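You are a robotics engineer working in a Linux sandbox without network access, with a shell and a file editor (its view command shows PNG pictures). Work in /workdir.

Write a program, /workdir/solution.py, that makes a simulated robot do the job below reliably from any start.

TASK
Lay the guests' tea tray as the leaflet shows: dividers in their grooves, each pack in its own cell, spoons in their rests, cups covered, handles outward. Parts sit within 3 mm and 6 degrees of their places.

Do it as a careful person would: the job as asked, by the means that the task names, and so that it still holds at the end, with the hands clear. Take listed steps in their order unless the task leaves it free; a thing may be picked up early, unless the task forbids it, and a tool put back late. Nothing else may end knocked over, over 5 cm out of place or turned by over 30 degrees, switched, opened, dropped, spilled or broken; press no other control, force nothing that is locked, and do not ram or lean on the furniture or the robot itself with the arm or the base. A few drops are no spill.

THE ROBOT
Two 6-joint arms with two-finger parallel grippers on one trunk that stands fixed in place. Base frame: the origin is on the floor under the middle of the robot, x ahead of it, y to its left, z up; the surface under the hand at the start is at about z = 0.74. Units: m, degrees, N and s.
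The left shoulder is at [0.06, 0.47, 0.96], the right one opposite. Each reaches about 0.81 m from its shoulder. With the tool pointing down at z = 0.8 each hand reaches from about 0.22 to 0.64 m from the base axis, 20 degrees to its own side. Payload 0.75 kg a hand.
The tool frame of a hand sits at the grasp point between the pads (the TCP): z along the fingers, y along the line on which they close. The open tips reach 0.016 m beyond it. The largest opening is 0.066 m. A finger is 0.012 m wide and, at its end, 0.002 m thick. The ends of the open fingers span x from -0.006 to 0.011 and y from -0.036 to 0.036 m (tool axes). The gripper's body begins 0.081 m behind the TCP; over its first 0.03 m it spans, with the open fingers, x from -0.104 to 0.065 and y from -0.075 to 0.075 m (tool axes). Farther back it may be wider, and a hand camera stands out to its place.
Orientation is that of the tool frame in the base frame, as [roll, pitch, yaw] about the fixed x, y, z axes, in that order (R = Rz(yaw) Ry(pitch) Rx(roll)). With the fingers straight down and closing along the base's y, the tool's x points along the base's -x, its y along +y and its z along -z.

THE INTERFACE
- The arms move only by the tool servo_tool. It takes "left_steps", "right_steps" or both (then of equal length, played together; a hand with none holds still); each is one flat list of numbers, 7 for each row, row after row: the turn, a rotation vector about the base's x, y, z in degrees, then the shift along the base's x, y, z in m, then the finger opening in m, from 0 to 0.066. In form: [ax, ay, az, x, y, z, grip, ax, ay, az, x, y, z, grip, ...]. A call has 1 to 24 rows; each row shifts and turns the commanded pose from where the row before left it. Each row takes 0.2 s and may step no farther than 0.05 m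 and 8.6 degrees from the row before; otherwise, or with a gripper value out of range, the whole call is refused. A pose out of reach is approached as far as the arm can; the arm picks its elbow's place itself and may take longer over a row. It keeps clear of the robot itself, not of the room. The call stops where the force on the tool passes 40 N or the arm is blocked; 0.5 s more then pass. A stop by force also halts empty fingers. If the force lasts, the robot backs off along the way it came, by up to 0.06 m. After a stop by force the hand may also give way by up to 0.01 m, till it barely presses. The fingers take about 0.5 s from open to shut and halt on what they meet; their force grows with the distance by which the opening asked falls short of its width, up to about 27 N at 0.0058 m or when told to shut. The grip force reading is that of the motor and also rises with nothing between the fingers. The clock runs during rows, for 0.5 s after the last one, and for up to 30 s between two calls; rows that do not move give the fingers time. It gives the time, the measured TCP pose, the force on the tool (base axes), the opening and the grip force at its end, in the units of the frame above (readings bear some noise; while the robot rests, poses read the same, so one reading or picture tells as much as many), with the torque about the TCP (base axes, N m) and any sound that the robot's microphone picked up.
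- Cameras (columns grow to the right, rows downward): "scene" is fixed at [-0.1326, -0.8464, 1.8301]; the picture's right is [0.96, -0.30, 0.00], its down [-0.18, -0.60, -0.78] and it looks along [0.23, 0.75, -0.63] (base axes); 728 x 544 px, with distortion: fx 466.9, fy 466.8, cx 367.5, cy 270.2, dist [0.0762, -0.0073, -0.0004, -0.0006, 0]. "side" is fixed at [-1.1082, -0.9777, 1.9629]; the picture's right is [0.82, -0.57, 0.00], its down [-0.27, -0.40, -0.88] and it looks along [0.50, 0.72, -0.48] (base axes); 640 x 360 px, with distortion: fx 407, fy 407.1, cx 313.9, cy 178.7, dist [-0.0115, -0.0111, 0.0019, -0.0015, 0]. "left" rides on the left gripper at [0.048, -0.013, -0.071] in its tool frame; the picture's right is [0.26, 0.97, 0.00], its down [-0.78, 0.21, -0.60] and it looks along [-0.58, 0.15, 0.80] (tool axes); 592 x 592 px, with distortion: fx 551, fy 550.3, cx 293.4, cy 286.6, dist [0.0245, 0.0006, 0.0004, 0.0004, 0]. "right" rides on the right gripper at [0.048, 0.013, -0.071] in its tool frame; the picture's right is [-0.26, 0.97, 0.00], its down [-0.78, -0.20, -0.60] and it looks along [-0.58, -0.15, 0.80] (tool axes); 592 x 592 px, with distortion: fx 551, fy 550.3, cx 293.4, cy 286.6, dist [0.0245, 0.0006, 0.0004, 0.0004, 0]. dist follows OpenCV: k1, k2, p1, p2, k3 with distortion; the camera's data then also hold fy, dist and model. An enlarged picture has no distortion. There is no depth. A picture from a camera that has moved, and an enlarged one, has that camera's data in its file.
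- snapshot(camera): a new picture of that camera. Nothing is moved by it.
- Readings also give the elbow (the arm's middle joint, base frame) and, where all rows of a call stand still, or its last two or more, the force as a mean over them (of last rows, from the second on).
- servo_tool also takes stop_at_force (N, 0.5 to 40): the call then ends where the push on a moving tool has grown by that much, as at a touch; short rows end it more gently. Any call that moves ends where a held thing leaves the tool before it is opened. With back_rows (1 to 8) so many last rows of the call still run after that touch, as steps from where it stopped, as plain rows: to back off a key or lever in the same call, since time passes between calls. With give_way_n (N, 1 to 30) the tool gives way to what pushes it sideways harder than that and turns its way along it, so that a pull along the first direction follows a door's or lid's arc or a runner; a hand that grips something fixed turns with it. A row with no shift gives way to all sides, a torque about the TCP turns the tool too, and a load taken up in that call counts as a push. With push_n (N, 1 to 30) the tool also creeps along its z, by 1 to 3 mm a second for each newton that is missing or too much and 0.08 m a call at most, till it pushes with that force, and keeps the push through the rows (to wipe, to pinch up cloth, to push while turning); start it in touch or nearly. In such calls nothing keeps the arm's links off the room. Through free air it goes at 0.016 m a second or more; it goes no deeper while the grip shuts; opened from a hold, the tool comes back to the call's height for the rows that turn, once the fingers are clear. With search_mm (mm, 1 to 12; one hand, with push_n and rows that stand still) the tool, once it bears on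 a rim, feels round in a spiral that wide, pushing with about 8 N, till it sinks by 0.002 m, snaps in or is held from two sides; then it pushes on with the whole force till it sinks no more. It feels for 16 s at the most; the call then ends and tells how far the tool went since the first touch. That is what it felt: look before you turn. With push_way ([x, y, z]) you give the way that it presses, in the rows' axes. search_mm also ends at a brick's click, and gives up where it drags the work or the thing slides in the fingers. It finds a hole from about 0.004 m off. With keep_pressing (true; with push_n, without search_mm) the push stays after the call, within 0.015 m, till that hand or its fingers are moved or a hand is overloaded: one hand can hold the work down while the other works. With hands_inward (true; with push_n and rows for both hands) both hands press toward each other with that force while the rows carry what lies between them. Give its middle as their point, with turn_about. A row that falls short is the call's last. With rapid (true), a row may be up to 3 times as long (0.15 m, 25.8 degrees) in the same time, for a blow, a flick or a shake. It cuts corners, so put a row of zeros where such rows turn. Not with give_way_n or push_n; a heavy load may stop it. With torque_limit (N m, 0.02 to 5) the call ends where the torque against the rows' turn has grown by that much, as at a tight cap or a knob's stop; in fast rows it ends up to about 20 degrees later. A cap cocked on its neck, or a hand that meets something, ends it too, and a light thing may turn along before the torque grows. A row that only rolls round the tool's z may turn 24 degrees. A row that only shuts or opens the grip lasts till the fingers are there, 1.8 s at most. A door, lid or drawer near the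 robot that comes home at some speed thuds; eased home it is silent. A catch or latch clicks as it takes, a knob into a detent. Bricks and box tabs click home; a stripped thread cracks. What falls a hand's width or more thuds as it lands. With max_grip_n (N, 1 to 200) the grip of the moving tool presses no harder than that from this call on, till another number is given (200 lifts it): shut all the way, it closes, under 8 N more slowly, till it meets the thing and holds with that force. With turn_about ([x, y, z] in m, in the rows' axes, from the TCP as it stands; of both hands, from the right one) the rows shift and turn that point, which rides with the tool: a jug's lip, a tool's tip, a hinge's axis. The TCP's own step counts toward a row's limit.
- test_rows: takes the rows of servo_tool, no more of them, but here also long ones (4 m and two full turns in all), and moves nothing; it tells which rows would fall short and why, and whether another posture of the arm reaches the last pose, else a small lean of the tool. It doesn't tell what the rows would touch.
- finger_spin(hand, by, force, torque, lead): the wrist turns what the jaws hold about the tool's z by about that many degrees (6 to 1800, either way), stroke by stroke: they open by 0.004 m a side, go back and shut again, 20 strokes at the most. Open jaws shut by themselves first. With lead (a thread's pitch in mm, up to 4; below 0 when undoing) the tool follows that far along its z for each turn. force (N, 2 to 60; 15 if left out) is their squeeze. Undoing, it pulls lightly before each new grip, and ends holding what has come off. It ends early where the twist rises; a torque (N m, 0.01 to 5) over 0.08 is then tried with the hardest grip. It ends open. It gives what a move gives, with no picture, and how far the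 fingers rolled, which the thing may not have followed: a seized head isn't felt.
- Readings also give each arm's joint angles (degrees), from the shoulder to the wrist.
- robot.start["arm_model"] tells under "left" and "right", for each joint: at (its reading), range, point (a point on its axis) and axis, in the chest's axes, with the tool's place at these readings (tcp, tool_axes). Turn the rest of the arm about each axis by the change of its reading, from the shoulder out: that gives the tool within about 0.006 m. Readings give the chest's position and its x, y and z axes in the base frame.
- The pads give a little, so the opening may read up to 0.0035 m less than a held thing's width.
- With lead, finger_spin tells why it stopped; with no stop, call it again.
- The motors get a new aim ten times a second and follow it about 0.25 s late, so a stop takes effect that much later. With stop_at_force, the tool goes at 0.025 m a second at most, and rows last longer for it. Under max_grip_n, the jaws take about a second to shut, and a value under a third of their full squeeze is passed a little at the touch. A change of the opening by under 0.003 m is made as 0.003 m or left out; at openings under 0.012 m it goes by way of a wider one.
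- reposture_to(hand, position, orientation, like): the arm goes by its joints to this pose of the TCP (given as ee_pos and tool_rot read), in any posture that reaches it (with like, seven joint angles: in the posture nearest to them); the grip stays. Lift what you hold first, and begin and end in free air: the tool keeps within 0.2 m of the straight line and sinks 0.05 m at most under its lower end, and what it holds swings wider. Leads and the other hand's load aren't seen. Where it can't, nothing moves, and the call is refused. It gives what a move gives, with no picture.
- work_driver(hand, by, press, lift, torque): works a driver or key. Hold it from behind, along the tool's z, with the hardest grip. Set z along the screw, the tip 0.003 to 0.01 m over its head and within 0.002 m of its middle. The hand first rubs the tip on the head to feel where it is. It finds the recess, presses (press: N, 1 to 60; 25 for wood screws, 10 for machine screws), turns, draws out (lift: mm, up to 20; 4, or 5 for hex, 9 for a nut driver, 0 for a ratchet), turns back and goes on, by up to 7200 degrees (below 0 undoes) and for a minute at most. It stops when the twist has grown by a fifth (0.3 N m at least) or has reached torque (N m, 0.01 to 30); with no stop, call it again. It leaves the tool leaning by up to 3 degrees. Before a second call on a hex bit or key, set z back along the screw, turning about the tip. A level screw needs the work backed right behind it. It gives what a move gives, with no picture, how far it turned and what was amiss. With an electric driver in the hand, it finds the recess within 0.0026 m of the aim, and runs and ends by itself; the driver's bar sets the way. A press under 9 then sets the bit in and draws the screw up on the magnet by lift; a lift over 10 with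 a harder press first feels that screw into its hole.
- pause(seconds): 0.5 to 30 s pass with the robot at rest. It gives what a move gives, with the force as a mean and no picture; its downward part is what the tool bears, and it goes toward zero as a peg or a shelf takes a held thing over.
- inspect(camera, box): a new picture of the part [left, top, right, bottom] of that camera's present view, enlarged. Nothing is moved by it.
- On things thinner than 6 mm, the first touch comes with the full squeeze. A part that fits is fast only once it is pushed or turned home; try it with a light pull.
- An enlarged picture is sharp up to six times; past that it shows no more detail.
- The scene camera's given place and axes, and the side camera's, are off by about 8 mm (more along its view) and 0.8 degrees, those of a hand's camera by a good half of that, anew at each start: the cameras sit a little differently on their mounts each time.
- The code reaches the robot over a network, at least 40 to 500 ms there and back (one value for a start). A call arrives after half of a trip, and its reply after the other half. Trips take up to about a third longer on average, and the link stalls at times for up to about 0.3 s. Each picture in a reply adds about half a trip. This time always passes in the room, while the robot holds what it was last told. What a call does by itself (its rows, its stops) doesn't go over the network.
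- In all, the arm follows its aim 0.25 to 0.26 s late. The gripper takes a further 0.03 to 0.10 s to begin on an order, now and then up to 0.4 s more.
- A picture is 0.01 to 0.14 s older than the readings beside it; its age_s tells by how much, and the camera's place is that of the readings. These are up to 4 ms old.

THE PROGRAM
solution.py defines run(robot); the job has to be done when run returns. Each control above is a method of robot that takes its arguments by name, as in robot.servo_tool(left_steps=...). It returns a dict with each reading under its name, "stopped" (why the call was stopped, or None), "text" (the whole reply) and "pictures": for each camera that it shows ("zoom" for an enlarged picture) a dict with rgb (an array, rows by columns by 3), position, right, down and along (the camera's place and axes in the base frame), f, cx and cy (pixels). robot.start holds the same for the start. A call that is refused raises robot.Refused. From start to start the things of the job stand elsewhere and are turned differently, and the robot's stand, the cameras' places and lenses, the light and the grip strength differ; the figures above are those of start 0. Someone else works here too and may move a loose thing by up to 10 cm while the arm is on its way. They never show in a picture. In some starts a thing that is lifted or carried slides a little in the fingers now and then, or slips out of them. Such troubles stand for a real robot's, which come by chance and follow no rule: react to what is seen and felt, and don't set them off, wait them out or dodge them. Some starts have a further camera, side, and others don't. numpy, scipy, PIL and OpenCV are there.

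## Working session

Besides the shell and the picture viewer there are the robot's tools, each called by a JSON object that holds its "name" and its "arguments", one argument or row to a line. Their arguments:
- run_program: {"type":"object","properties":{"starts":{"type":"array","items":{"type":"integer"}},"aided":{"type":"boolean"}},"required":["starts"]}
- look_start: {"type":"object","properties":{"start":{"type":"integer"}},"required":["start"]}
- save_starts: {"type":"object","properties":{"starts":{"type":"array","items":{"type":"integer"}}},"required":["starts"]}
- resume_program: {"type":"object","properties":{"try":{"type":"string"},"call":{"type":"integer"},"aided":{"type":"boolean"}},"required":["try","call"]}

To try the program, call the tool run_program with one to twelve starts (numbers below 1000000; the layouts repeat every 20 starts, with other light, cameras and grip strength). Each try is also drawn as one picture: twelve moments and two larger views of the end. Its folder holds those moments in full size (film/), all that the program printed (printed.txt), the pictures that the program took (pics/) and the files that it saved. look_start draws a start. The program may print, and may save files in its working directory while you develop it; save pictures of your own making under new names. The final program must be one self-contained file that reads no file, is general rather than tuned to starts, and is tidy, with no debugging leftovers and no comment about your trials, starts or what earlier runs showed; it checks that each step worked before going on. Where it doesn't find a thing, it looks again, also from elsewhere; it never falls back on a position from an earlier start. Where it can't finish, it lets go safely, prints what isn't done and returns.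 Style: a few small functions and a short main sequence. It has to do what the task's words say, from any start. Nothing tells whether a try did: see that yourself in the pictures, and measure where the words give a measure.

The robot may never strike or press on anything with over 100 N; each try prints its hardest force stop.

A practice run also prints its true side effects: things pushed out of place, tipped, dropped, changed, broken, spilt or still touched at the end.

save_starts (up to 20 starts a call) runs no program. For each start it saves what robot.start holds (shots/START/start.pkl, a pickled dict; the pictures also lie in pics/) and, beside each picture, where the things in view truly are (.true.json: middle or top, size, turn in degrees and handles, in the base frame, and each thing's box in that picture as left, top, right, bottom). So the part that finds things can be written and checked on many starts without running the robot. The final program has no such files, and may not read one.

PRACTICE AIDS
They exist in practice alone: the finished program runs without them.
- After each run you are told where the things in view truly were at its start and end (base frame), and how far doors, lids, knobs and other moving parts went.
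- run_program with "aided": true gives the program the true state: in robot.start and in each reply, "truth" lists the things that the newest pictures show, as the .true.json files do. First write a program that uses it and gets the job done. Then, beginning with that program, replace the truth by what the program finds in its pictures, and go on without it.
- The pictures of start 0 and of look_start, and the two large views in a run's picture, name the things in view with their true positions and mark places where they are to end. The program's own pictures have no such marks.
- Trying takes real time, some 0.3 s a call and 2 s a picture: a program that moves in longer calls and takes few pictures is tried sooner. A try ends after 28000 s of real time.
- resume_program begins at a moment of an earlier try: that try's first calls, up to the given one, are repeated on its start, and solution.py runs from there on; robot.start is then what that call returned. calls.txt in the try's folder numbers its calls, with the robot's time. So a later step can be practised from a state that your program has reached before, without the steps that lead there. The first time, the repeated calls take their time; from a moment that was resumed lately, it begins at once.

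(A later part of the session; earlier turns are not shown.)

```bash
cd /workdir && cat src/g_find.py src/h_plan.py
```

```text
# ---------------------------------------------------------------- finding the parts

class Kind:
    """What parts of one kind share.

    rests: the ways it can lie. twins: its symmetry. squeeze: the grip's force. rim: how far it goes into its place.
    holds: grips as width, frames whose y is the closing line, the point pinched (millimetres) and a cost.
    """

    def __init__(self, shape, rests, twins, squeeze, rim, holds):
        self.shape, self.twins, self.squeeze, self.rim, self.holds = shape, np.array(twins), squeeze, rim * MM, holds
        low, high = shape.corners.min(0), shape.corners.max(0)
        self.middle, self.thin = np.array([0, 0, high[2] / 2]), min(high - low) < 6 * MM
        self.rests = np.array(rests) @ shift(*-self.middle)
        self.rests[:, 2, 3] -= moved(self.rests, shape.corners)[..., 2].min(1)
        cloud = np.random.default_rng(0).uniform(low, high, (1500, 3))
        self.inside = cloud[shape.depth(cloud) > 0][:120]


UPRIGHT, HALF_TURNS, ANY_TURN = np.eye(4), turn("z", [0, 180]), turn("z", range(0, 360, 15))
ALONG, ACROSS = turn("z", [0]), turn("z", [90])
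DIVIDERS = Kind(DIVIDER, turn("y", [0, 90]), [*HALF_TURNS, *HALF_TURNS @ shift(z=48 * MM) @ turn("y", 180)], 27, 30,
                [(56.5, ALONG, (0, 0, 41), 0), (56.5, ALONG, (0, 0, 44), 0.5), (3.7, ACROSS, (0, 0, 41), 3)])
PACKS = Kind(PACK, [UPRIGHT, turn("y", 90), turn("x", 90)], HALF_TURNS, 20, 48,
             [(48, ALONG, (0, 0, 50), 0), (48, ALONG, (0, 0, 58), 0.3), (48, ALONG, (0, 0, 33), 0.5),
              (32, ACROSS, (0, 0, 52), 1), (32, ACROSS, (0, 0, 60), 1.3)])
BOTTLES = Kind(BOTTLE, turn("y", [0, 90]), ANY_TURN, 27, 10, [(52.2, ALONG, (0, 0, 85), 0), (30, ALONG, (0, 0, 135), 2)])
MILKS = Kind(MILK, turn("y", [0, 80, 180]), ANY_TURN, 14, 10, [(34.5, ALONG, (0, 0, 19), 0), (34.5, ALONG, (0, 0, 23), 0.4)])
SPOONS = Kind(SPOON, turn("y", [0, 180, 90, 270]), [UPRIGHT], 27, 6,
              [*[(9, ACROSS @ HALF_TURNS, (0, y, 3), cost) for y, cost in ((0, 0), (-10, 0.2), (-22, 0.8))],
               (3, turn("x", [90, 270]), (0, 0, 1.5), 3)])
CUPS = Kind(CUP, turn("x", [0, 90, 180]), [UPRIGHT], 27, 10, [(60, ANY_TURN, (0, 0, 52), 0)])
COVERS = Kind(COVER, turn("y", [0, 140]), ANY_TURN, 27, 6, [(16, ALONG, (0, 0, 22), 0), (16, ALONG, (0, 0, 25), 0.5)])

Step = collections.namedtuple("Step", "names kind colours side places")


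def places(*rows):
    return [shift(x * MM, y * MM, z * MM) @ turn("z", yaw) for x, y, z, yaw in rows]


STEPS = [  # the leaflet's steps; places in the tray's frame
    Step(["divider"] * 3, DIVIDERS, ["wood"] * 3, "left", places(*[(x, 76, 20, 0) for x in (-114, -76, -38)])),
    Step(["green tea", "breakfast tea", "coffee", "sugar"], PACKS, ["green", "red", "purple", "yellow"], "left",
         places(*[(x, 76, 20, 0) for x in (-133, -95, -57, -19)])),
    Step(["bottle"], BOTTLES, ["blue and white"], "right", places((110, 68, 10, 0))),
    Step(["milk"] * 2, MILKS, ["blue and white"] * 2, "left", places((0, -18, 10, 0), (0, -78, 10, 0))),
    Step(["spoon"] * 2, SPOONS, ["white"] * 2, "right", places((-50, -45.5, 32, 0), (50, -45.5, 32, 0))),
    Step(["cup"] * 2, CUPS, ["white"] * 2, "right", places((-108, -40, 10, 180), (108, -40, 10, 0))),
    Step(["cover"] * 2, COVERS, ["teal"] * 2, "right", places((-108, -40, 70, 0), (108, -40, 70, 0)))]


def likely_spots(kind, colour, views, points, others):
    """Where a patch of the colour and of about the part's size stands out, the clearest first."""
    spots, size = [], np.sqrt(kind.inside[:, :2].var(0).mean()) / 0.005
    for rest in kind.rests[:2]:
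        height, capped = moved(rest, kind.inside)[:, 2].max(), colour == "blue and white" and rest[2, 2] == 1
        share = np.float32(votes(views, "blue" if capped else colour, points + (0, 0, height * (1 if capped else 0.6))))
        contrast = cv2.GaussianBlur(share, (0, 0), 0.7 * size) - cv2.GaussianBlur(share, (0, 0), 2 * size)
        peaks = (contrast == cv2.dilate(contrast, np.ones((7, 7)))) & (contrast > 0.04)
        spots += zip(contrast[peaks] * (1 + capped), points[peaks])
    kept = []
    for _, spot in sorted(spots, key=lambda s: -s[0]):
        taken = any(shape.depth(moved(inv(T), spot + np.outer((0.01, 0.025), (0, 0, 1)))).max() > -4 * MM for shape, T, _ in others)
        if not taken and all(norm(spot - other) > 0.012 for other in kept):
            kept.append(spot)
    return kept


def likely_outlines(kind, views, points):
    """Poses in which a thin part's outline meets most of the edges that nothing known accounts for."""
    guesses = []
    for rest in kind.rests:
        share = np.float32(votes(views, "strange", points + (0, 0, moved(rest, kind.inside)[:, 2].max())))
        for T in turn("z", range(0, 360, 4)) @ rest:
            template = np.zeros((65, 65), np.float32)
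            cv2.polylines(template, [cv2.convexHull(np.int32(moved(T, hull)[:, 1::-1] / (2 * MM) + 32.5)) for hull in kind.shape.hulls], True, 1)
            match = cv2.filter2D(share, -1, template / (template.sum() + 20), borderType=cv2.BORDER_CONSTANT)
            guesses.append((match.max(), shift(*points.reshape(-1, 3)[match.argmax()]) @ T))
    return distinct(kind, [T for _, T in sorted(guesses, key=lambda guess: -guess[0])[:60]])


def apart(kind, A, B):
    """How far the shape moves from one pose to another, its symmetry aside."""
    return norm(moved(A @ kind.twins, kind.inside[:30]) - moved(B, kind.inside[:30])).mean(-1).min()


def distinct(kind, poses):
    kept = []
    for T in poses:
        if all(apart(kind, T, other) > 3 * MM for other in kept):
            kept.append(T)
    return kept


def best_views(views, point, count):
    """Near views of a point, from directions well apart."""
    views, chosen = [v for v in views if v.shows(v.project(point + 0.015 * np.r_[np.eye(3), -np.eye(3)])).all()], []
    while views and len(chosen) < count:
        rays = np.array([view.pose[:3, 3] - point for view in chosen + views])
        gaps = norm(unit(rays[len(chosen):, None]) - unit(rays[:len(chosen)])).min(1, initial=1)
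        chosen.append(views.pop(np.argmax((0.15 + gaps) / norm(rays[len(chosen):]))))
    return chosen


def turned_to_handle(T, views, others):
    def likeness(T):
        edges = fit(CUP_HANDLE, T, views, (1.5,), spread((0.1, 0.1, 3), 0.1), [*others, (CUP, T, -2 * MM)])[1]
        return edges + 0.5 * votes(views, "white", moved(T, CUP_HANDLE.corners[::6])).mean()
    return max(T @ turn("z", range(0, 360, 8)), key=likeness)


def turned_to_label(T, views, others):
    """A pack bears its lettering on the upper half of its narrow faces."""
    def lettering(T):
        total = 0.0
        for view, s in itertools.product(views, (-1, 1)):
            face = T @ shift(y=s * 24 * MM) @ turn("x", 90)
            points, eye = moved(face, grid((-0.012, 0.0121), (0.037, 0.0591), 0.001)), view.pose[:3, 3]
            hidden = any(shape.hides(moved(inv(at), points[::6, ::6].reshape(-1, 3)), moved(inv(at), eye[None])[0], 0).any() for shape, at, _ in others)
            if unit(eye - face[:3, 3]) @ T[:3, 1] * s > 0.15 and view.shows(view.project(points)).all() and not hidden:
                patch = cv2.remap(view.rgb, np.float32(view.project(points)), None, cv2.INTER_LINEAR).mean(2)
                total += (patch - cv2.blur(patch, (7, 1))).std() / (patch.mean() + 10)
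        return total
    return max(T, T @ shift(z=66 * MM) @ turn("x", 180), key=lettering)


def likeness(kind, colour, views, T, edges):
    return edges * np.sqrt(votes(views, colour, moved(T, kind.inside)).mean())


def identify(kind, colour, all_views, spot, others):
    """The part's best pose near a spot on the ground, with a score from its edges and its colour."""
    views = best_views(all_views, spot + kind.middle / 2, 5)
    if len(views) < 2:
        return 0.0, None
    stencils = [view.stencil(colour) for view in views]
    poses = distinct(kind, (shift(*spot) @ turn("z", range(0, 360, 30))[:, None] @ kind.rests).reshape(-1, 4, 4))
    plain = fit(kind.shape, poses[0], views, (8, 6, 4), spread(4, 6), others)[0]
    for pictures, reaches, keep in ((stencils, (10, 7, 4), 10), (stencils, (4, 2), 6), (views, (4, 2, 1, 1), 1)):
        fits = sorted((fit(kind.shape, T, pictures, reaches, spread(6, 6), others) for T in poses), key=lambda f: -f[1])
        poses = distinct(kind, [f[0] for f in fits])[:keep] + [plain]
    views, T = best_views(all_views, spot + kind.middle / 2, 9), poses[0]
    if kind is CUPS:
        T = turned_to_handle(T, views, others)
    if kind is PACKS:
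        T = turned_to_label(T, views, others)
    T, score, _ = fit(kind.shape, T, views, (2, 1, 1), spread(4, 3), others)
    return likeness(kind, colour, views, T, score), T


# ---------------------------------------------------------------- grips, obstacles and plans

PINCH, TIP_CORNERS = np.array([4.5, 0, 8]) * MM, np.array([(-0.3, 0, 15), (9.5, 0, 15)]) * MM
BACK, SPARE, CARRY_COST = 0.07, 11, 4.0
MARGINS, BEYOND_EDGE = (1, 3, 6, 10, 16), 0.002
SPOON_ROLLS = np.array([0, -12, 12, -24, 24, -48, 48])  # a spoon let go aslant drops flat

Grips = collections.namedtuple("Grips", "tool width cost press")
Carry = collections.namedtuple("Carry", "cost arm start grip width press end settle")


def skin(hulls, step):
    """Points spread over the surfaces of convex pieces."""
    points = []
    for hull in hulls:
        planes = ConvexHull(hull).equations
        axes = [np.linspace(a, b, int((b - a) / step) + 2) for a, b in zip(hull.min(0), hull.max(0))]
        p = np.stack(np.meshgrid(*axes), -1).reshape(-1, 3)
        p = p[abs((p @ planes[:, :3].T + planes[:, 3]).max(1)) < 0.7 * step]
        for _ in range(3):
            beyond = p @ planes[:, :3].T + planes[:, 3]
            p = p - planes[beyond.argmax(1), :3] * beyond.max(1)[:, None]
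        points.append(p)
    return np.vstack(points)


@functools.cache
def hand(gap):
    """Points on the hand with its fingers this many millimetres apart."""
    hulls = fingers(gap).hulls
    return np.vstack([skin(hulls[::2], 6 * MM), skin(hulls[1::2], 14 * MM), skin(PALM.hulls, 22 * MM)])


def opening(width):
    return min(66, round(width + SPARE))


@functools.cache
def grips(kind):
    """Tool poses in the part's frame at which the hand clears the part.

    A thin part that lies flat is taken with the very tips, which are then pressed down on the ground.
    """
    rows = []
    for (width, frames, point, cost), lean in itertools.product(kind.holds, range(-176, 184, 8)):
        for G in shift(*np.multiply(point, MM)) @ frames @ turn("y", 180 + lean) @ shift(*-PINCH):
            points = hand(opening(width))
            if (kind.shape.depth(moved(G, points)) < np.where(points[:, 2] > -0.04, -1 * MM, -5 * MM)).all():
                rows.append((G, width, cost, 0))
                for rest in kind.rests if kind.thin else ():
                    lack = 2.5 * MM - moved(rest @ G, TIP_CORNERS)[:, 2].min()
                    if lack > 0 and tilt(rest @ G) > 130:
                        rows.append((shift(*lack * rest[2, :3]) @ G, width, cost + 1, 3.5 * MM))
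    return Grips(*map(np.array, zip(*rows)))


def cells(points):
    return np.clip((points[..., :2] - np.array(AREA)[:, 0]) / MM, 0, np.ptp(AREA, axis=1) / MM - 2).round().astype(np.int32)


def paint(heights, things):
    for hull in sorted((moved(T, hull) for shape, T in things for hull in shape.hulls), key=lambda h: h[:, 2].max()):
        cv2.fillConvexPoly(heights, cv2.convexHull(cells(hull)[:, ::-1]), hull[:, 2].max())
    return heights


def disc(radius):
    return cv2.getStructuringElement(cv2.MORPH_ELLIPSE, (2 * radius + 1,) * 2)


def bare_ground(views, things):
    """Heights without the job's things: whatever else is not seen to be table counts as an obstacle."""
    points = grid(*AREA, 4 * MM, TABLE)
    size = np.round(np.ptp(AREA, axis=1)[::-1] / MM).astype(int)
    unknown = cv2.resize(np.float32(votes(views, "table", points)), size) < 0.2
    known = cv2.dilate(paint(np.zeros(unknown.shape, np.float32), things), disc(12)) > 0
    x = AREA[0][0] + np.arange(size[1])[:, None] * MM
    other = cv2.morphologyEx(np.uint8(unknown & ~known), cv2.MORPH_OPEN, disc(9))
    front = percentile_filter((x * other * (x < 0.33)).max(0), 65, 400)
    return np.float32(TABLE + np.where(x <= front, BEYOND_EDGE, other * np.interp(x, (0.7, 0.8), (0.022, 0.12))))


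class Terrain:
    """The heights of all that stands on the table, and the same grown by each margin."""

    def __init__(self, ground, things, shunned=()):
        self.heights, self.shunned = paint(ground.copy(), things), shunned
        self.grown = np.array([cv2.dilate(self.heights, disc(m)) + np.float32(m * MM) for m in MARGINS])

    def lack(self, points, level):
        """How far a set of points would have to rise to keep a margin from everything."""
        at = cells(points)
        return (self.grown[level, at[..., 0], at[..., 1]] - points[..., 2]).max(-1)

    def supports(self, area, step):
        """A grid of points on whatever a thing would come to lie on."""
        points = grid(*area, step)
        at = cells(points)
        points[..., 2] = percentile_filter(self.heights[at[..., 0], at[..., 1]], 65, round(0.025 / step))
        return points

    def crowding(self, tools, points):
        """The cost of the hand's nearness to other things (its tips may come nearest) and to poses that have failed."""
        level, cost = np.digitize(-points[:, 2], (0.0, 0.05)), np.zeros(len(tools))
        for first in range(0, len(tools), 200):
            body = moved(tools[first:first + 200], points)
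            passed = sum(self.lack(body, level + k) < 0 for k in range(3))
            cost[first:first + 200] = np.array([np.inf, 1.2, 0.3, 0])[passed]
        return cost + sum(3 * np.exp(-((tools - T) ** 2 @ (3, 3, 3, 1000)).sum(1)) for T in self.shunned)

    def level_spots(self, tray, radius, spacing):
        """Places where a part of this radius (millimetres) can stand for a while, densest between the arms."""
        heights = self.heights[::3, ::3].copy()
        for x, y, r in RECESSES:
            cv2.circle(heights, cells(moved(tray, np.array([[x, y, 0]]) * MM))[0, ::-1] // 3, r // 3 + 1, 0, -1)
        low, high = cv2.erode(heights, disc(radius // 3)), cv2.dilate(heights, disc(radius // 3 + 2))
        level = (high - low < MM) & (abs(high[..., None] - (TABLE, BOARD, TABLE + 0.02)) < 0.5 * MM).any(-1)
        points = np.c_[np.argwhere(level) * 3 * MM + np.array(AREA)[:, 0], high[level]]
        points = points[(points[:, 0] > 0.26) & (points[:, 0] < 0.58) & (abs(points[:, 1]) < 0.5)]
        spots = []
        while len(points):
            spots.append(points[norm(points[:, :2] - (0.3, 0)).argmin()])
            points = points[norm(points - spots[-1]) > spacing * (1 + 6 * abs(spots[-1][1]))]
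        return shift(*np.reshape(spots, (-1, 3)).T)


def body_gap(tools):
    """The hand's distance from the beam on which the arms stand."""
    return norm(np.maximum(moved(tools, PALM.corners)[..., ::2] - (0.14, 0.8), 0)).min(-1)


def reach_cost(arm, tools):
    """The cost of the arm's posture at each tool pose: infinite where it cannot work there."""
    lean = 180 - tilt(tools)
    near = (lean < 62) & (norm(tools[..., :3, 3] - HAND * tools[..., :3, 2] - shoulder(arm.side)) < UPPER + FORE + 0.02)
    T, cost = tools[near], np.full(lean.shape, np.inf, np.float32)
    q = arm.solve(T)
    room = np.min([slack(q), slack(arm.solve(T @ shift(z=-BACK))), slack(arm.solve(shift(z=0.05) @ T)) + 4], 0)
    posture = 8 / (np.maximum(room, 0) + 2) + (q[:, 3] / 90) ** 2 + 0.4 * (q[:, 5] / 120) ** 2
    cost[near] = np.where((room > 1) & (body_gap(T) > 0.062), (lean[near] / 35) ** 2 + posture, np.inf)
    return cost


def possible_stops(kind, start, vacant, tray, terrain):
    """Poses in which a part can be put down on its way: vacant places of its kind, and level ground."""
    stops = [T @ turn("z", yaw) for T in vacant for yaw in (range(0, 360, 30) if kind is CUPS else [0])]
    for rest in kind.rests[:1 if kind in (SPOONS, COVERS) or tilt(start) < 45 else 2 + (kind is PACKS)]:
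        yaws = range(0, 360 // len(kind.twins) if rest[2, 2] == 1 else 360, 30)
        radius = int(np.percentile(norm(moved(rest, kind.inside)[:, :2]), 75) / MM)
        spots = terrain.level_spots(tray, min(radius, 24), 0.02 if len(yaws) == 1 else 0.035)
        poses = (spots[:, None] @ turn("z", yaws) @ rest).reshape(-1, 4, 4)
        stops += list(poses[terrain.lack(moved(poses, skin(kind.shape.hulls, 8 * MM)), 1) < 4.5 * MM])
    return stops


def cheapest_way(picks, puts):
    """The cheapest chain of carries from pose 0 to pose 1, as its cost and rows of arm, grip, from and to."""
    to_go = np.where(np.arange(picks.shape[1]) == 1, 0, np.inf).astype(np.float32)
    for _ in range(4):
        onward = puts + to_go[:, None]
        totals = (picks + onward.min(1, keepdims=True)).swapaxes(0, 1)
        to_go = totals.min((1, 2)) + CARRY_COST
        to_go[1] = 0
    way, here = [], 0
    while here != 1 and len(way) < 4:
        a, g = np.unravel_index(totals[here].argmin(), totals[here].shape)
        way.append((a, g, here, onward[a, :, g].argmin()))
        here = way[-1][-1]
    return to_go[0] - CARRY_COST, way


def plan_carry(arms, kind, start, goal, stops, terrain):
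    """The first carry on the cheapest way to the goal, which may lead over stops to change grip or hand."""
    grip, rolls = grips(kind), SPOON_ROLLS if kind is SPOONS else np.zeros(1)
    aslant = shift(z=abs(rolls) * MM / 12) @ turn("y", rolls)
    poses = np.array([start, goal, *stops])[:, None, None] @ aslant[:, None] @ kind.twins
    costs = np.array([[reach_cost(arm, T[:, :, None] @ grip.tool) for T in poses] for arm in arms])
    costs += grip.cost + (rolls[:, None, None] / 18) ** 2
    picks, puts, checked = costs[:, :, 0].min(2), costs.min((2, 3)), set()
    brink = np.r_[0, 0, np.interp(poses[2:, 0, 0, 0, 3], (0.27, 0.33), (3, 0))].astype(np.float32)
    while True:
        cost, way = cheapest_way(picks, puts + brink[:, None])
        fresh = {(a, s) for a, _, *ends in way for s in ends} - checked
        if np.isinf(cost) or not fresh:
            break
        for a, s in fresh:
            for width in set(grip.width):
                usable = np.isfinite(costs[a, s]) & (grip.width == width)
                costs[a, s][usable] += terrain.crowding((poses[s, :, :, None] @ grip.tool)[usable], hand(opening(width)))
            picks[a, s], puts[a, s] = costs[a, s, 0].min(0), costs[a, s].min((0, 1))
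        checked |= fresh
    a, g, _, s = way[0]
    roll, twin = divmod(costs[a, s, :, :, g].argmin(), len(kind.twins))
    return Carry(cost, arms[a], poses[0, 0, costs[a, 0, 0, :, g].argmin()], grip.tool[g], grip.width[g], grip.press[g],
                 poses[s, roll, twin], inv(aslant[roll]))


def route(arm, goal, terrain, body):
    """Legs to a tool pose: up, across as low as is safe, and down. It swerves from tall things and the table's edge."""
    k, ways = np.arange(24), []
    elbow, wrist, read = links(arm.side, np.linspace(arm.angles, arm.solve(goal), len(k)))
    straight, forearm = arm.true(read), np.linspace(elbow[:, :3, 3], wrist[:, :3, 3], 16, axis=1) - (0, 0, 0.04)
    points = np.hstack([moved(straight, body), forearm])
    for swerve in (0, -0.15, 0.15, -0.3, 0.3, -0.45, 0.45):
        aside = np.outer(swerve * np.sin(np.pi * k / k[-1]), np.cross((0, 0, 1), (goal - arm.tool)[:3, 3]))
        lack = terrain.lack(points + aside[:, None], -1) + 4 * MM
        aside[:, 2] = (lack - 0.012 * (abs(k - k[:, None]) - 1).clip(0)).max(1).clip(0)
        tools = shift(*aside.T) @ straight
        q = np.unwrap(np.vstack([arm.angles, arm.solve(tools)]), period=360, axis=0)[1:]
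        risks = tools[:, 2, 3] + 2 * (0.32 - tools[:, 0, 3]).clip(0) + 20 * (0.06 - body_gap(tools)).clip(0) + 0.1 * (2 - slack(q)).clip(0)
        ways.append((risks.mean() + 0.03 * abs(swerve), aside[[0, -1], 2], np.clip(q, JOINT_LOW, JOINT_HIGH)))
    _, (up, down), across = min(ways, key=lambda way: way[0])
    rise = [*arm.solve(shift(z=np.linspace(0, up, 4)[1:-1]) @ arm.tool).clip(JOINT_LOW, JOINT_HIGH), across[0]]
    fall = arm.solve(shift(z=np.linspace(down, 0, 4)[1:]) @ goal)
    return [rise][:int(up > 0)] + [across[1:]] + [fall][:int(down > 0)]


def tray_costs(arms, trays):
    """How awkward the whole job is for each pose of the tray, if each step's parts come from its usual side."""
    total = np.zeros(len(trays))
    for step in STEPS:
        tools = np.array(step.places)[:, None, None] @ step.kind.twins[:, None] @ grips(step.kind).tool[grips(step.kind).cost < 2]
        steep = 180 - tilt(tools[0]) < (45 if len(step.kind.twins) < 5 else 30)
        cost = {arm.side: np.array([reach_cost(arm, T @ tools[:, steep]).min(1) for T in trays]) for arm in arms}
        own = cost.pop(step.side)
        over = cost.popitem()[1] + CARRY_COST + (own.min(1, keepdims=True) if step.kind.thin else 2)
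        total += np.minimum(np.minimum(own, over), 40).sum(1)
    return total


def better_tray_pose(arms, tray, terrain):
    """Where to draw the tray so that the arms reach its places; it stays if little is gained."""
    outline, trays, prices = skin(TRAY.hulls[:1], 10 * MM) * (1, 1, 0), [tray], [0]
    for dx, dy in itertools.product(np.arange(0, -0.24, -0.015), np.arange(-0.12, 0.121, 0.015)):
        way, length = shift(*np.linspace((0, 0), (dx, dy), 10)[2:].T) @ tray, np.hypot(dx, dy)
        at = cells(moved(way, outline))
        free = (terrain.grown[1, at[..., 0], at[..., 1]] < TABLE + 0.006).all()
        overhang = (terrain.heights[at[-1, :, 0], at[-1, :, 1]] > TABLE + MM).mean()
        if length > 0.03 and free and overhang < 0.1:
            trays.append(way[-1])
            prices.append(3 + 2 * (length > 0.048) + 15 * length + 100 * overhang)
    return trays[np.argmin(tray_costs(arms, trays) + prices)]
```

```bash
cd /workdir && cat src/i_world.py src/j_job.py
```

```text
# ---------------------------------------------------------------- what is known of the table

GOOD, SURE = 0.36, 0.45
SEARCH_AREA = (0.24, 0.72), (-0.52, 0.66)
SEARCH_POINTS = list(itertools.product((0.37, 0.58), (-0.39, -0.17, 0.06, 0.29, 0.52)))


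class Part:
    """A part with its pose (None while it is held or lost) and the place in the tray that it has been given."""

    def __init__(self, name, step, colour):
        self.name, self.kind, self.colour = name, step.kind, colour
        self.pose = self.place = None
        self.last_seen, self.given_up = np.array([0.5, -SIGN[step.side] * 0.35]), False

    def lose(self):
        self.last_seen, self.pose, self.place = self.pose[:2, 3], None, None


class Job:
    """The arms, where the tray, the boards and the parts are, and which places are in doubt."""

    def __init__(self, robot):
        self.arms = [Arm(robot, side) for side in SIGN]
        self.parts = [Part(name, step, colour) for step in STEPS for name, colour in zip(step.names, step.colours)]
        self.fixtures, self.doubts, self.shunned = [], [], []
        self.ground, self.drawn_to = np.full(np.round(np.ptp(AREA, axis=1) / MM).astype(int), np.float32(TABLE)), np.eye(4)

    @property
    def tray(self):
        return self.fixtures[0][1]

    def standing(self, but=None):
        return [(part.kind.shape, part.pose) for part in self.parts if part is not but and part.pose is not None]

    def terrain(self, but=None):
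        return Terrain(self.ground, self.fixtures + self.standing(but), self.shunned)

    def around(self, point, but=None):
        """The things that may hide something at a point."""
        return [(shape, T, -0.4 * MM) for shape, T in self.fixtures + self.standing(but) if norm(T[:2, 3] - point[:2]) < shape.radius + 0.1]

    def move_fixture(self, k, T):
        """Notes a new pose of the tray or a board, and of what stands on it."""
        shape, old = self.fixtures[k]
        T = shift(*T[:2, 3], TABLE) @ turn("z", heading(T))
        for part in self.parts:
            if part.pose is not None and (abs((inv(old) @ part.pose)[:2, 3]) < shape.corners[:, :2].max(0)).all():
                part.pose = T @ inv(old) @ part.pose
        self.fixtures[k] = shape, T


def home(arm):
    return shift(0.25, -SIGN[arm.side] * 0.45, 1.08) @ turn("y", 180)


def park(arm, terrain):
    if norm((arm.tool - home(arm))[:3, 3]) > 0.04:
        arm.follow(route(arm, home(arm), terrain, hand(66)))
        arm.jump(home(arm))


def travel(job, arm, goal, load=()):
    """Takes the tool to a pose over everything, after the other hand has made room."""
    terrain = job.terrain()
    park(job.arms[arm is job.arms[0]], terrain)
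    body = np.vstack([hand(round(arm.width / MM)), load]) if len(load) else hand(66)
    arm.follow(route(arm, goal, terrain, body), 0.7 if len(load) else 1)


def survey(job):
    """Looks over the whole table with both hands and calibrates them on what they see."""
    views = []
    for arm in job.arms:
        arm.jump(home(arm))
    for arm, ys in zip(job.arms, ((-0.12, 0.64), (-0.5, 0.25))):
        arm.lens.mask(fingers(66), arm.lens.pose @ inv(arm.mount), 2 * MM)
        points, own = grid((0.27, 0.74), ys, 0.05, TABLE + 0.04).reshape(-1, 3), []
        for _ in range(9):
            arm.move(best_outlook(arm, points, own, 0.38), 1)
            own.append(arm.look())
        arm.move(home(arm), 1)
        calibrate_camera(arm, own)
        views += own
    align_views(job.arms, views)
    job.fixtures = find_fixtures(views)
    for reaches, freedom in STAGES:
        job.fixtures, misfits = bundle(job.arms, views, job.fixtures, reaches, freedom)
    note("calibrated", len(misfits), np.median(misfits), (misfits > 5).sum(), job.tray[:2, 3], heading(job.tray))  #D
    return views


def candidates(job, part, views, area):
    """Scored poses of a part: in its stands or by its outline if it is thin, else by its colour."""
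    kind, known = part.kind, [(shape, T, 0) for shape, T in job.standing()]
    if not kind.thin:
        for spot in likely_spots(kind, part.colour, views, job.terrain().supports(area, 0.005), known)[:12]:
            yield identify(kind, part.colour, views, spot, known)
        return
    stands = (job.fixtures[1][1] @ shift(np.array([-75, 0, 75]) * MM, 0, 8 * MM) if kind is DIVIDERS
              else job.fixtures[2][1] @ shift(np.array([-90, -35]) * MM, -76 * MM, 20 * MM))
    for T in [*stands, *(job.tray @ place for step in STEPS if step.kind is kind for place in step.places)]:
        if all(norm(T[:3, 3] - other[:3, 3]) > 0.012 for _, other, _ in known):
            T, score, _ = fit(kind.shape, T, best_views(views, T[:3, 3], 8), (6, 4, 2, 1, 1), spread(2, 3), job.around(T[:3, 3]))
            yield score * (score > SURE), T
    if area is not SEARCH_AREA:
        for view in views:
            view.mark_strange(job.fixtures, job.standing())
        guesses = likely_outlines(kind, views, job.terrain().supports(area, 0.002))[:14]
        fits = [fit(kind.shape, T, views, (8, 5, 3, 2, 1, 1), spread(8, 4), job.around(T[:3, 3])) for T in guesses]
        yield from sorted(((score, T) for T, score, _ in fits), key=lambda found: -found[0])


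def locate_lost(job, views, area, enough):
    for part in sorted(job.parts, key=lambda part: part.kind is MILKS):
        for score, T in candidates(job, part, views, area) if part.pose is None else ():
            if score > enough and all(shape.depth(moved(inv(other) @ T, part.kind.inside)).max() < 3 * MM for shape, other in job.standing()):
                part.pose = T
                note(" located", part.name, score, T[:3, 3] * 1e3, tilt(T))  #D
                break


def look_over(job, area, count=4):
    """New views of an area, by the hand on whose side it lies."""
    arm, views = job.arms[int(np.mean(area[1]) < 0.04)], []
    arm.gap, points = OPEN, grid(*area, 0.03, TABLE + 0.03).reshape(-1, 3)
    for _ in range(count):
        travel(job, arm, best_outlook(arm, points, views, 0.28))
        views.append(arm.look())
    return views


def refind_fixture(job, k, views):
    """Fits the tray or a board to views of it, wherever near its last place it now stands."""
    (shape, old), others = job.fixtures[k], [(shape, T, 1.5 * MM) for shape, T in job.standing()]
    rough = find_slab(views, shape, old[1, 3] + np.array([-0.12, 0.12]), heading(old) + np.arange(-30, 31, 2), job.fixtures[:k] + job.fixtures[k + 1:])
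    fits = [fit(shape, T, views, (12, 8, 5, 3, 2, 1, 1), spread((0.01, 0.01, 4), (10, 10, 0.05)), others) for T in (old, rough)]
    T, score, _ = max(fits, key=lambda f: f[1])
    note(" fixture", k, [round(f[1], 2) for f in fits], dp(old, T))  #D
    if score > 0.3:
        job.move_fixture(k, T)


def review(job, point):
    """Looks over the surroundings of a point anew and brings up to date whatever stands there."""
    note("REVIEW", np.array(point))  #D
    area = np.array([np.clip(point[k] + np.array([-0.15, 0.15]), *SEARCH_AREA[k]) for k in (0, 1)])
    views, (low, high) = look_over(job, area), area.T
    for k, (shape, T) in enumerate(job.fixtures):
        if (abs(T[:2, 3] - (low + high) / 2) < (high - low) / 2 + 0.06).all():
            refind_fixture(job, k, views)
    for part in job.parts:
        if part.pose is not None and ((low < part.pose[:2, 3]) & (part.pose[:2, 3] < high)).all():
            confirm(job, part, views)
    locate_lost(job, views, area, GOOD)
    keep("job", state(job))  #D


def confirm(job, part, views, rise=2):
    """Fits a part anew. If it should be in plain sight and is not there, it counts as lost."""
    shape, others = part.kind.shape, job.around(part.pose[:3, 3], part)
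    reaches = (10, 6, 3, 2, 1.5) if len(views) == 1 else (5, 3, 2, 1, 1)
    T, score, _ = fit(shape, part.pose, views, reaches, spread(1, np.where(abs(part.pose[2, :3]) > 0.9, rise, 2)), others)
    samples = sum(len(view.outline(shape, T, others)[0]) for view in views)
    note("  confirm", part.name, score, samples, dp(part.pose, T))  #D
    if score > 0.3:
        part.pose = T
    elif samples > 30:
        part.lose()
    return score > 0.3


def recover(job):
    """Looks anew at each doubtful place, then farther and farther round for whatever is lost."""
    while job.doubts:
        point = job.doubts[0]
        job.doubts = [other for other in job.doubts if norm(other - point) > 0.06]
        review(job, point)
    for part in job.parts:
        for point in sorted(SEARCH_POINTS, key=lambda point: norm(point - part.last_seen)):
            if part.pose is None and not part.given_up:
                review(job, point)
        part.given_up = part.pose is None


def take_stock(job):
    """Finds everything on the table, and marks what else stands there as an obstacle."""
    views = survey(job)
    locate_lost(job, views, SEARCH_AREA, SURE)
    job.ground = bare_ground(views, job.fixtures + job.standing())
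    recover(job)
    job.ground = bare_ground(views, job.fixtures + job.standing())
    keep("job", state(job))  #D


# ---------------------------------------------------------------- handling

SEARCH_OFFSETS = np.array([(0, 0), (0, 0), (1, 1), (-1, -1), (1, -1), (-1, 1), (0, 0), (2, 0), (-2, 0), (0, 2), (0, -2)]) * 0.45 * MM


def holding(arm, carry):
    return arm.gap == 0 and abs(arm.width / MM - carry.width) < min(4.5, 0.6 * carry.width)


def let_go(arm, width):
    arm.set_gap(opening(width) * MM)
    arm.move(arm.tool @ shift(z=-BACK))


def pick(job, part, carry):
    """Takes a part up; gives its pose in the tool's frame."""
    arm, above = carry.arm, carry.start @ carry.grip @ shift(z=-BACK)
    part.pose, arm.gap = carry.start, opening(carry.width) * MM
    travel(job, arm, above)
    for back in (0.03, 0):
        if not confirm(job, part, [arm.look()]) or apart(part.kind, carry.start, part.pose) > 6 * MM:
            arm.move(above)
            raise Trouble("it is not where it was", carry.start)
        tool = part.pose @ carry.grip @ shift(z=-back)
        arm.move(tool)
        arm.trim(PINCH, moved(tool, PINCH[None])[0], (2 if back else 1) * MM, tries=4)
    if carry.press:
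        arm.dip(PINCH, moved(tool, PINCH[None])[0], carry.press)
    arm.set_gap(0, max_grip_n=part.kind.squeeze)
    off = untwist(inv(arm.tool) @ part.pose @ carry.grip)
    note("  gripped", arm.width * 1e3, dp(np.eye(4), twist(off)))  #D
    part.lose()
    if not holding(arm, carry):
        let_go(arm, carry.width)
        raise Trouble("the grip missed", tool)
    return twist(off * (0, 1, 0, 1, 0, 1)) @ inv(carry.grip)


def held_pose(arm, shape, hold, view):
    """Where a part sits in the fingers, between which it may have slid or turned."""
    tool, fits = view.pose @ inv(arm.mount), []
    slips = [shift(*PINCH) @ shift(z=dz * MM) @ turn("y", angle) @ shift(*-PINCH) for dz in (0, 6) for angle in (0, -8, 8, -18, 18)]
    for slip in slips:
        fits.append(fit(shape, tool @ slip @ hold, [view], (16, 10, 6, 3, 2, 2), spread(1, 1)))
        if fits[0][1] > 0.45:
            break
    T, score, _ = max(fits, key=lambda f: f[1])
    note("  held", score, len(fits), dp(hold, inv(tool) @ T))  #D
    return inv(tool) @ T if score > 0.25 else hold


def refit_tray(job, view, held=()):
    """Fits the tray to a close view. It is trouble if the tray should show and does not."""
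    others = [(shape, T, 1.5 * MM) for shape, T in [*job.standing(), *held]]
    T, score, _ = fit(TRAY, job.tray, [view], (8, 4, 2, 1, 1), spread((0.02, 0.02, 0.2), (1, 1, 0.1)), others)
    samples = len(view.outline(TRAY, T, others)[0])
    note("  tray", score, samples, dp(job.tray, T))  #D
    if score > 0.33:
        job.move_fixture(0, T)
    elif samples > 40 and score < 0.2:
        raise Trouble("the tray is not where it was", job.tray)


def enter(arm, foot, mouth):
    """Tries gently to pass a point of the held part through a narrow mouth."""
    arm.trim(foot, mouth, 0.35 * MM, 2.3 * MM)
    for depth in (4 * MM, 6 * MM):
        arm.dip(foot, mouth, depth)
        note("   enter", (moved(arm.tool, foot[None])[0] - mouth) * 1e3, arm.force)  #D
        if moved(arm.tool, foot[None])[0, 2] < mouth[2] - 2.5 * MM:
            return True
    return False


def lower(arm, end, hold):
    """Lowers a held part in short steps; gives the height at which it came to bear."""
    def height():
        return (arm.tool @ hold)[2, 3] - end[2, 3]

    for aim in np.linspace(height(), -0.003, int(height() / 0.007 + 2.4))[1:]:
        arm.move(shift(z=aim) @ end @ inv(hold), 0.3, touching=True)
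        note("   lower", aim * 1e3, dp(end, arm.tool @ hold), arm.force)  #D
        if height() - max(aim, 0) > 3.5 * MM:
            break
    return height()


def put(job, part, arm, hold, end):
    """Carries a held part to a place of the tray, to its stand or to level ground; gives the pose in which it is seated."""
    kind, spot = part.kind, inv(job.tray) @ end
    in_tray = any(norm((place - spot)[:3, 3]) < 5 * MM for step in STEPS if step.kind is kind for place in step.places)
    rim = kind.rim * in_tray
    travel(job, arm, shift(z=rim + 0.02) @ end @ inv(hold), moved(hold, skin(kind.shape.hulls, 10 * MM)))
    for k, offset in enumerate([None, *SEARCH_OFFSETS]):
        view = arm.look()
        hold = held_pose(arm, kind.shape, hold, view)
        if in_tray:
            refit_tray(job, view, [(kind.shape, arm.tool @ hold)])
            end = job.tray @ spot
        if offset is None or np.degrees(norm(untwist(inv(end) @ arm.tool @ hold)[:3])) > 1.2:
            arm.move(shift(z=rim + 0.004) @ end @ inv(hold))
        if offset is None:
            continue
        if rim == 0 or enter(arm, hold[:3, 3], (shift(z=rim) @ end @ shift(*offset))[:3, 3]):
            if kind is SPOONS and in_tray:  # nothing guides it lengthwise
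                arm.trim(hold[:3, 3], end[:3, 3] + (0, 0, 2 * MM), 0.5 * MM, tries=5)
                note("  lowered spoon", k, dp(end, arm.tool @ hold))  #D
                return end
            rim = lower(arm, end, hold)
            note("  lowered to", rim * 1e3, "try", k, dp(end, arm.tool @ hold))  #D
            if rim < 2.5 * MM:
                return end
        arm.trim(hold[:3, 3], (shift(z=rim) @ end)[:3, 3], MM, 3 * MM, 2)
    raise Trouble("it does not go in", end)


def carry_over(job, part, carry):
    """One carry. If the part cannot be put where it should go, it goes back to where it came from."""
    arm, hold = carry.arm, pick(job, part, carry)
    try:
        part.pose = end = put(job, part, arm, hold, carry.end) @ carry.settle
    except Trouble as trouble:
        note("TROUBLE in put", trouble, arm.width * 1e3, arm.tool[:3, 3] * 1e3)  #D
        if holding(arm, carry):
            part.pose = put(job, part, arm, hold, carry.start)
        raise
    finally:
        let_go(arm, carry.width)
    view = arm.look()
    refit_tray(job, view)
    if not confirm(job, part, [view], 0.4):
        raise Trouble("it does not stand where it was put", end)


def draw_tray(job):
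    """Draws the tray nearer by its rim where the arms could not otherwise serve all its places."""
    terrain = job.terrain()
    loose = [(shape, T) for shape, T in job.standing() if (abs((inv(job.tray) @ T)[:2, 3]) > (0.17, 0.12)).any()]
    pull = (better_tray_pose(job.arms, job.tray, Terrain(job.ground, job.fixtures[1:] + loose)) - job.tray)[:3, 3]
    note("pull", pull * 1e3)  #D
    if not pull.any():
        return
    holds = np.array([job.tray @ turn("z", side) @ shift(along, -(0.167 if side % 180 else 0.117), z) @ turn("z", flip) @ turn("y", 180 + lean)
                      for side, flip, lean, z in itertools.product((0, 90, 180, 270), (0, 180), range(-40, 41, 10), (0.0285, 0.0295))
                      for along in np.arange(-0.15, 0.151, 0.01) if abs(along) < (0.101 if side % 180 else 1)]) @ shift(*-PINCH)
    aside = norm(unit((holds - job.tray)[:, :2, 3]) - unit(pull[:2]))
    costs = np.array([reach_cost(arm, holds) + reach_cost(arm, shift(*pull) @ holds) for arm in job.arms])
    costs += terrain.crowding(holds, hand(17)) + (aside / 0.12) ** 2 + 500 * holds[:, 2, 3]
    a, k = np.unravel_index(costs.argmin(), costs.shape)
    if np.isinf(costs.min()):
        return
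    arm, grip = job.arms[a], inv(job.tray) @ holds[k]
    note(" pull grip", arm.side, costs.min() - 380, grip[:3, 3] * 1e3, 180 - tilt(grip))  #D
    travel(job, arm, holds[k] @ shift(z=-BACK))
    refit_tray(job, arm.look())
    arm.gap = 17 * MM
    for back in (0.015, 0):
        arm.move(job.tray @ grip @ shift(z=-back))
        arm.trim(PINCH, moved(job.tray @ grip @ shift(z=-back), PINCH[None])[0], MM, tries=4)
    arm.set_gap(0, max_grip_n=200)
    note(" rim gripped", arm.width * 1e3)  #D
    start, sag = arm.tool, arm.sag.copy()
    try:
        arm.follow([arm.solve(shift(*np.linspace(0 * pull, pull, 4)[1:].T) @ start)], 0.25)
        for _ in range(3):
            note(" pulled", ((arm.tool - start)[:3, 3] - pull) * 1e3, arm.force)  #D
            if norm((arm.tool - start)[:3, 3] - pull) > 4 * MM:
                arm.move(shift(*pull) @ start, 0.25)
    finally:
        arm.sag = sag
        arm.move(arm.tool, 0.3, touching=True)
        job.move_fixture(0, shift(*(arm.tool - start)[:2, 3]) @ job.tray)
        let_go(arm, 6)
    review(job, job.tray[:2, 3])


# ---------------------------------------------------------------- the job

def seated(job, part, place):
    """Whether a part is as near to a place as a good result asks."""
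    offs = [untwist(inv(job.tray @ place @ twin) @ part.pose) for twin in part.kind.twins]
    off = min(offs, key=lambda x: norm(x[:3]))
    angle = np.degrees(norm(off[:2] if len(offs) > 4 else off[:3]))
    if norm(off[3:]) < 0.02: note("  off", part.name, off[3:] * 1e3, angle)  #D
    return norm(off[3:]) < 2.5 * MM and angle < 4.5


def open_places(job, step):
    """The step's places that are still to be filled, the farthest first. A cover needs its cup."""
    filled = [part.place for part in job.parts if part.place is not None]
    tasks = [(name, place) for name, place in zip(step.names, step.places) if not any(place is other for other in filled)
             and (step.kind is not COVERS or any((place == other)[:2, 3].all() for other in filled))]
    return sorted(tasks, key=lambda task: -norm((job.tray @ task[1])[:3, 3] - shoulder(step.side)))


def next_carry(job, step, parts, place):
    """The cheapest way to begin bringing one of these parts to a place."""
    goal = job.tray @ place
    parts = [part for part in parts if norm((part.pose - goal)[:2, 3]) < 0.03] or parts
    plans = [(plan_carry(job.arms, step.kind, part.pose, goal, [], job.terrain(part)), part) for part in parts]
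    if min(carry.cost for carry, _ in plans) > CARRY_COST + 2.5:
        plans = []
        for part in parts:
            others = [other.pose for other in job.parts if other is not part and other.kind is step.kind and other.pose is not None]
            vacant = [T for T in (job.tray @ place for _, place in open_places(job, step)) if all(norm((T - other)[:2, 3]) > 0.03 for other in others)]
            stops = possible_stops(step.kind, part.pose, vacant, job.tray, job.terrain(part))
            plans.append((plan_carry(job.arms, step.kind, part.pose, goal, stops, job.terrain(part)), part))
    return min(plans, key=lambda plan: plan[0].cost)


def advance(job, step, name, place):
    """Makes one carry toward filling a place; tells whether there is more to do."""
    recover(job)
    free = [part for part in job.parts if part.name == name and part.place is None and part.pose is not None]
    for part in free:
        if seated(job, part, place):
            part.place = place
            return False
    if not free:
        return False
    if norm((job.drawn_to - job.tray)[:2, 3]) > 0.015:
        draw_tray(job)
        job.drawn_to = job.tray
        return True
    carry, part = next_carry(job, step, free, place)
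    note("CARRY", name, carry.arm.side, carry.cost, carry.start[:2, 3], tilt(carry.start), carry.end[:2, 3], tilt(carry.end), "lean", 180 - tilt(np.array([carry.start, carry.end]) @ carry.grip), carry.width, "press" * int(carry.press > 0))  #D
    keep("job", state(job))  #D
    if np.isinf(carry.cost):
        job.doubts.append(part.pose[:2, 3])
        part.lose()
        return False
    job.shunned += [carry.start @ carry.grip, carry.end @ carry.grip]
    carry_over(job, part, carry)
    return True


def fill(job, step, name, place):
    """Brings a part of that name to a place of the tray, by as many carries and fresh tries as it takes."""
    job.shunned = []
    for _ in range(12):
        try:
            if not advance(job, step, name, place):
                return
        except Trouble as trouble:
            note("TROUBLE", name, trouble)  #D
            job.doubts += [T[:2, 3] for T in trouble.poses]


def lay(job, step):
    """One step of the leaflet. A part that cannot be reached gets another turn when its neighbours are out of the way."""
    for _ in range(2):
        for name, place in open_places(job, step):
            fill(job, step, name, place)


def check(job):
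    """Looks the tray over, and frees the places whose parts do not sit as they should."""
    review(job, job.tray[:2, 3])
    for part in job.parts:
        if part.place is not None and not seated(job, part, part.place):
            part.place = None


def run(robot):
    job = Job(robot)
    try:
        take_stock(job)
        for _ in range(2):
            if any(open_places(job, step) for step in STEPS):
                for step in STEPS:
                    lay(job, step)
                check(job)
        for arm in job.arms:
            park(arm, job.terrain())
    except (Trouble, robot.Refused) as trouble:
        print("Stopped:", trouble)
    for part in job.parts:
        if part.place is None:
            print("Not done:", part.name)
```

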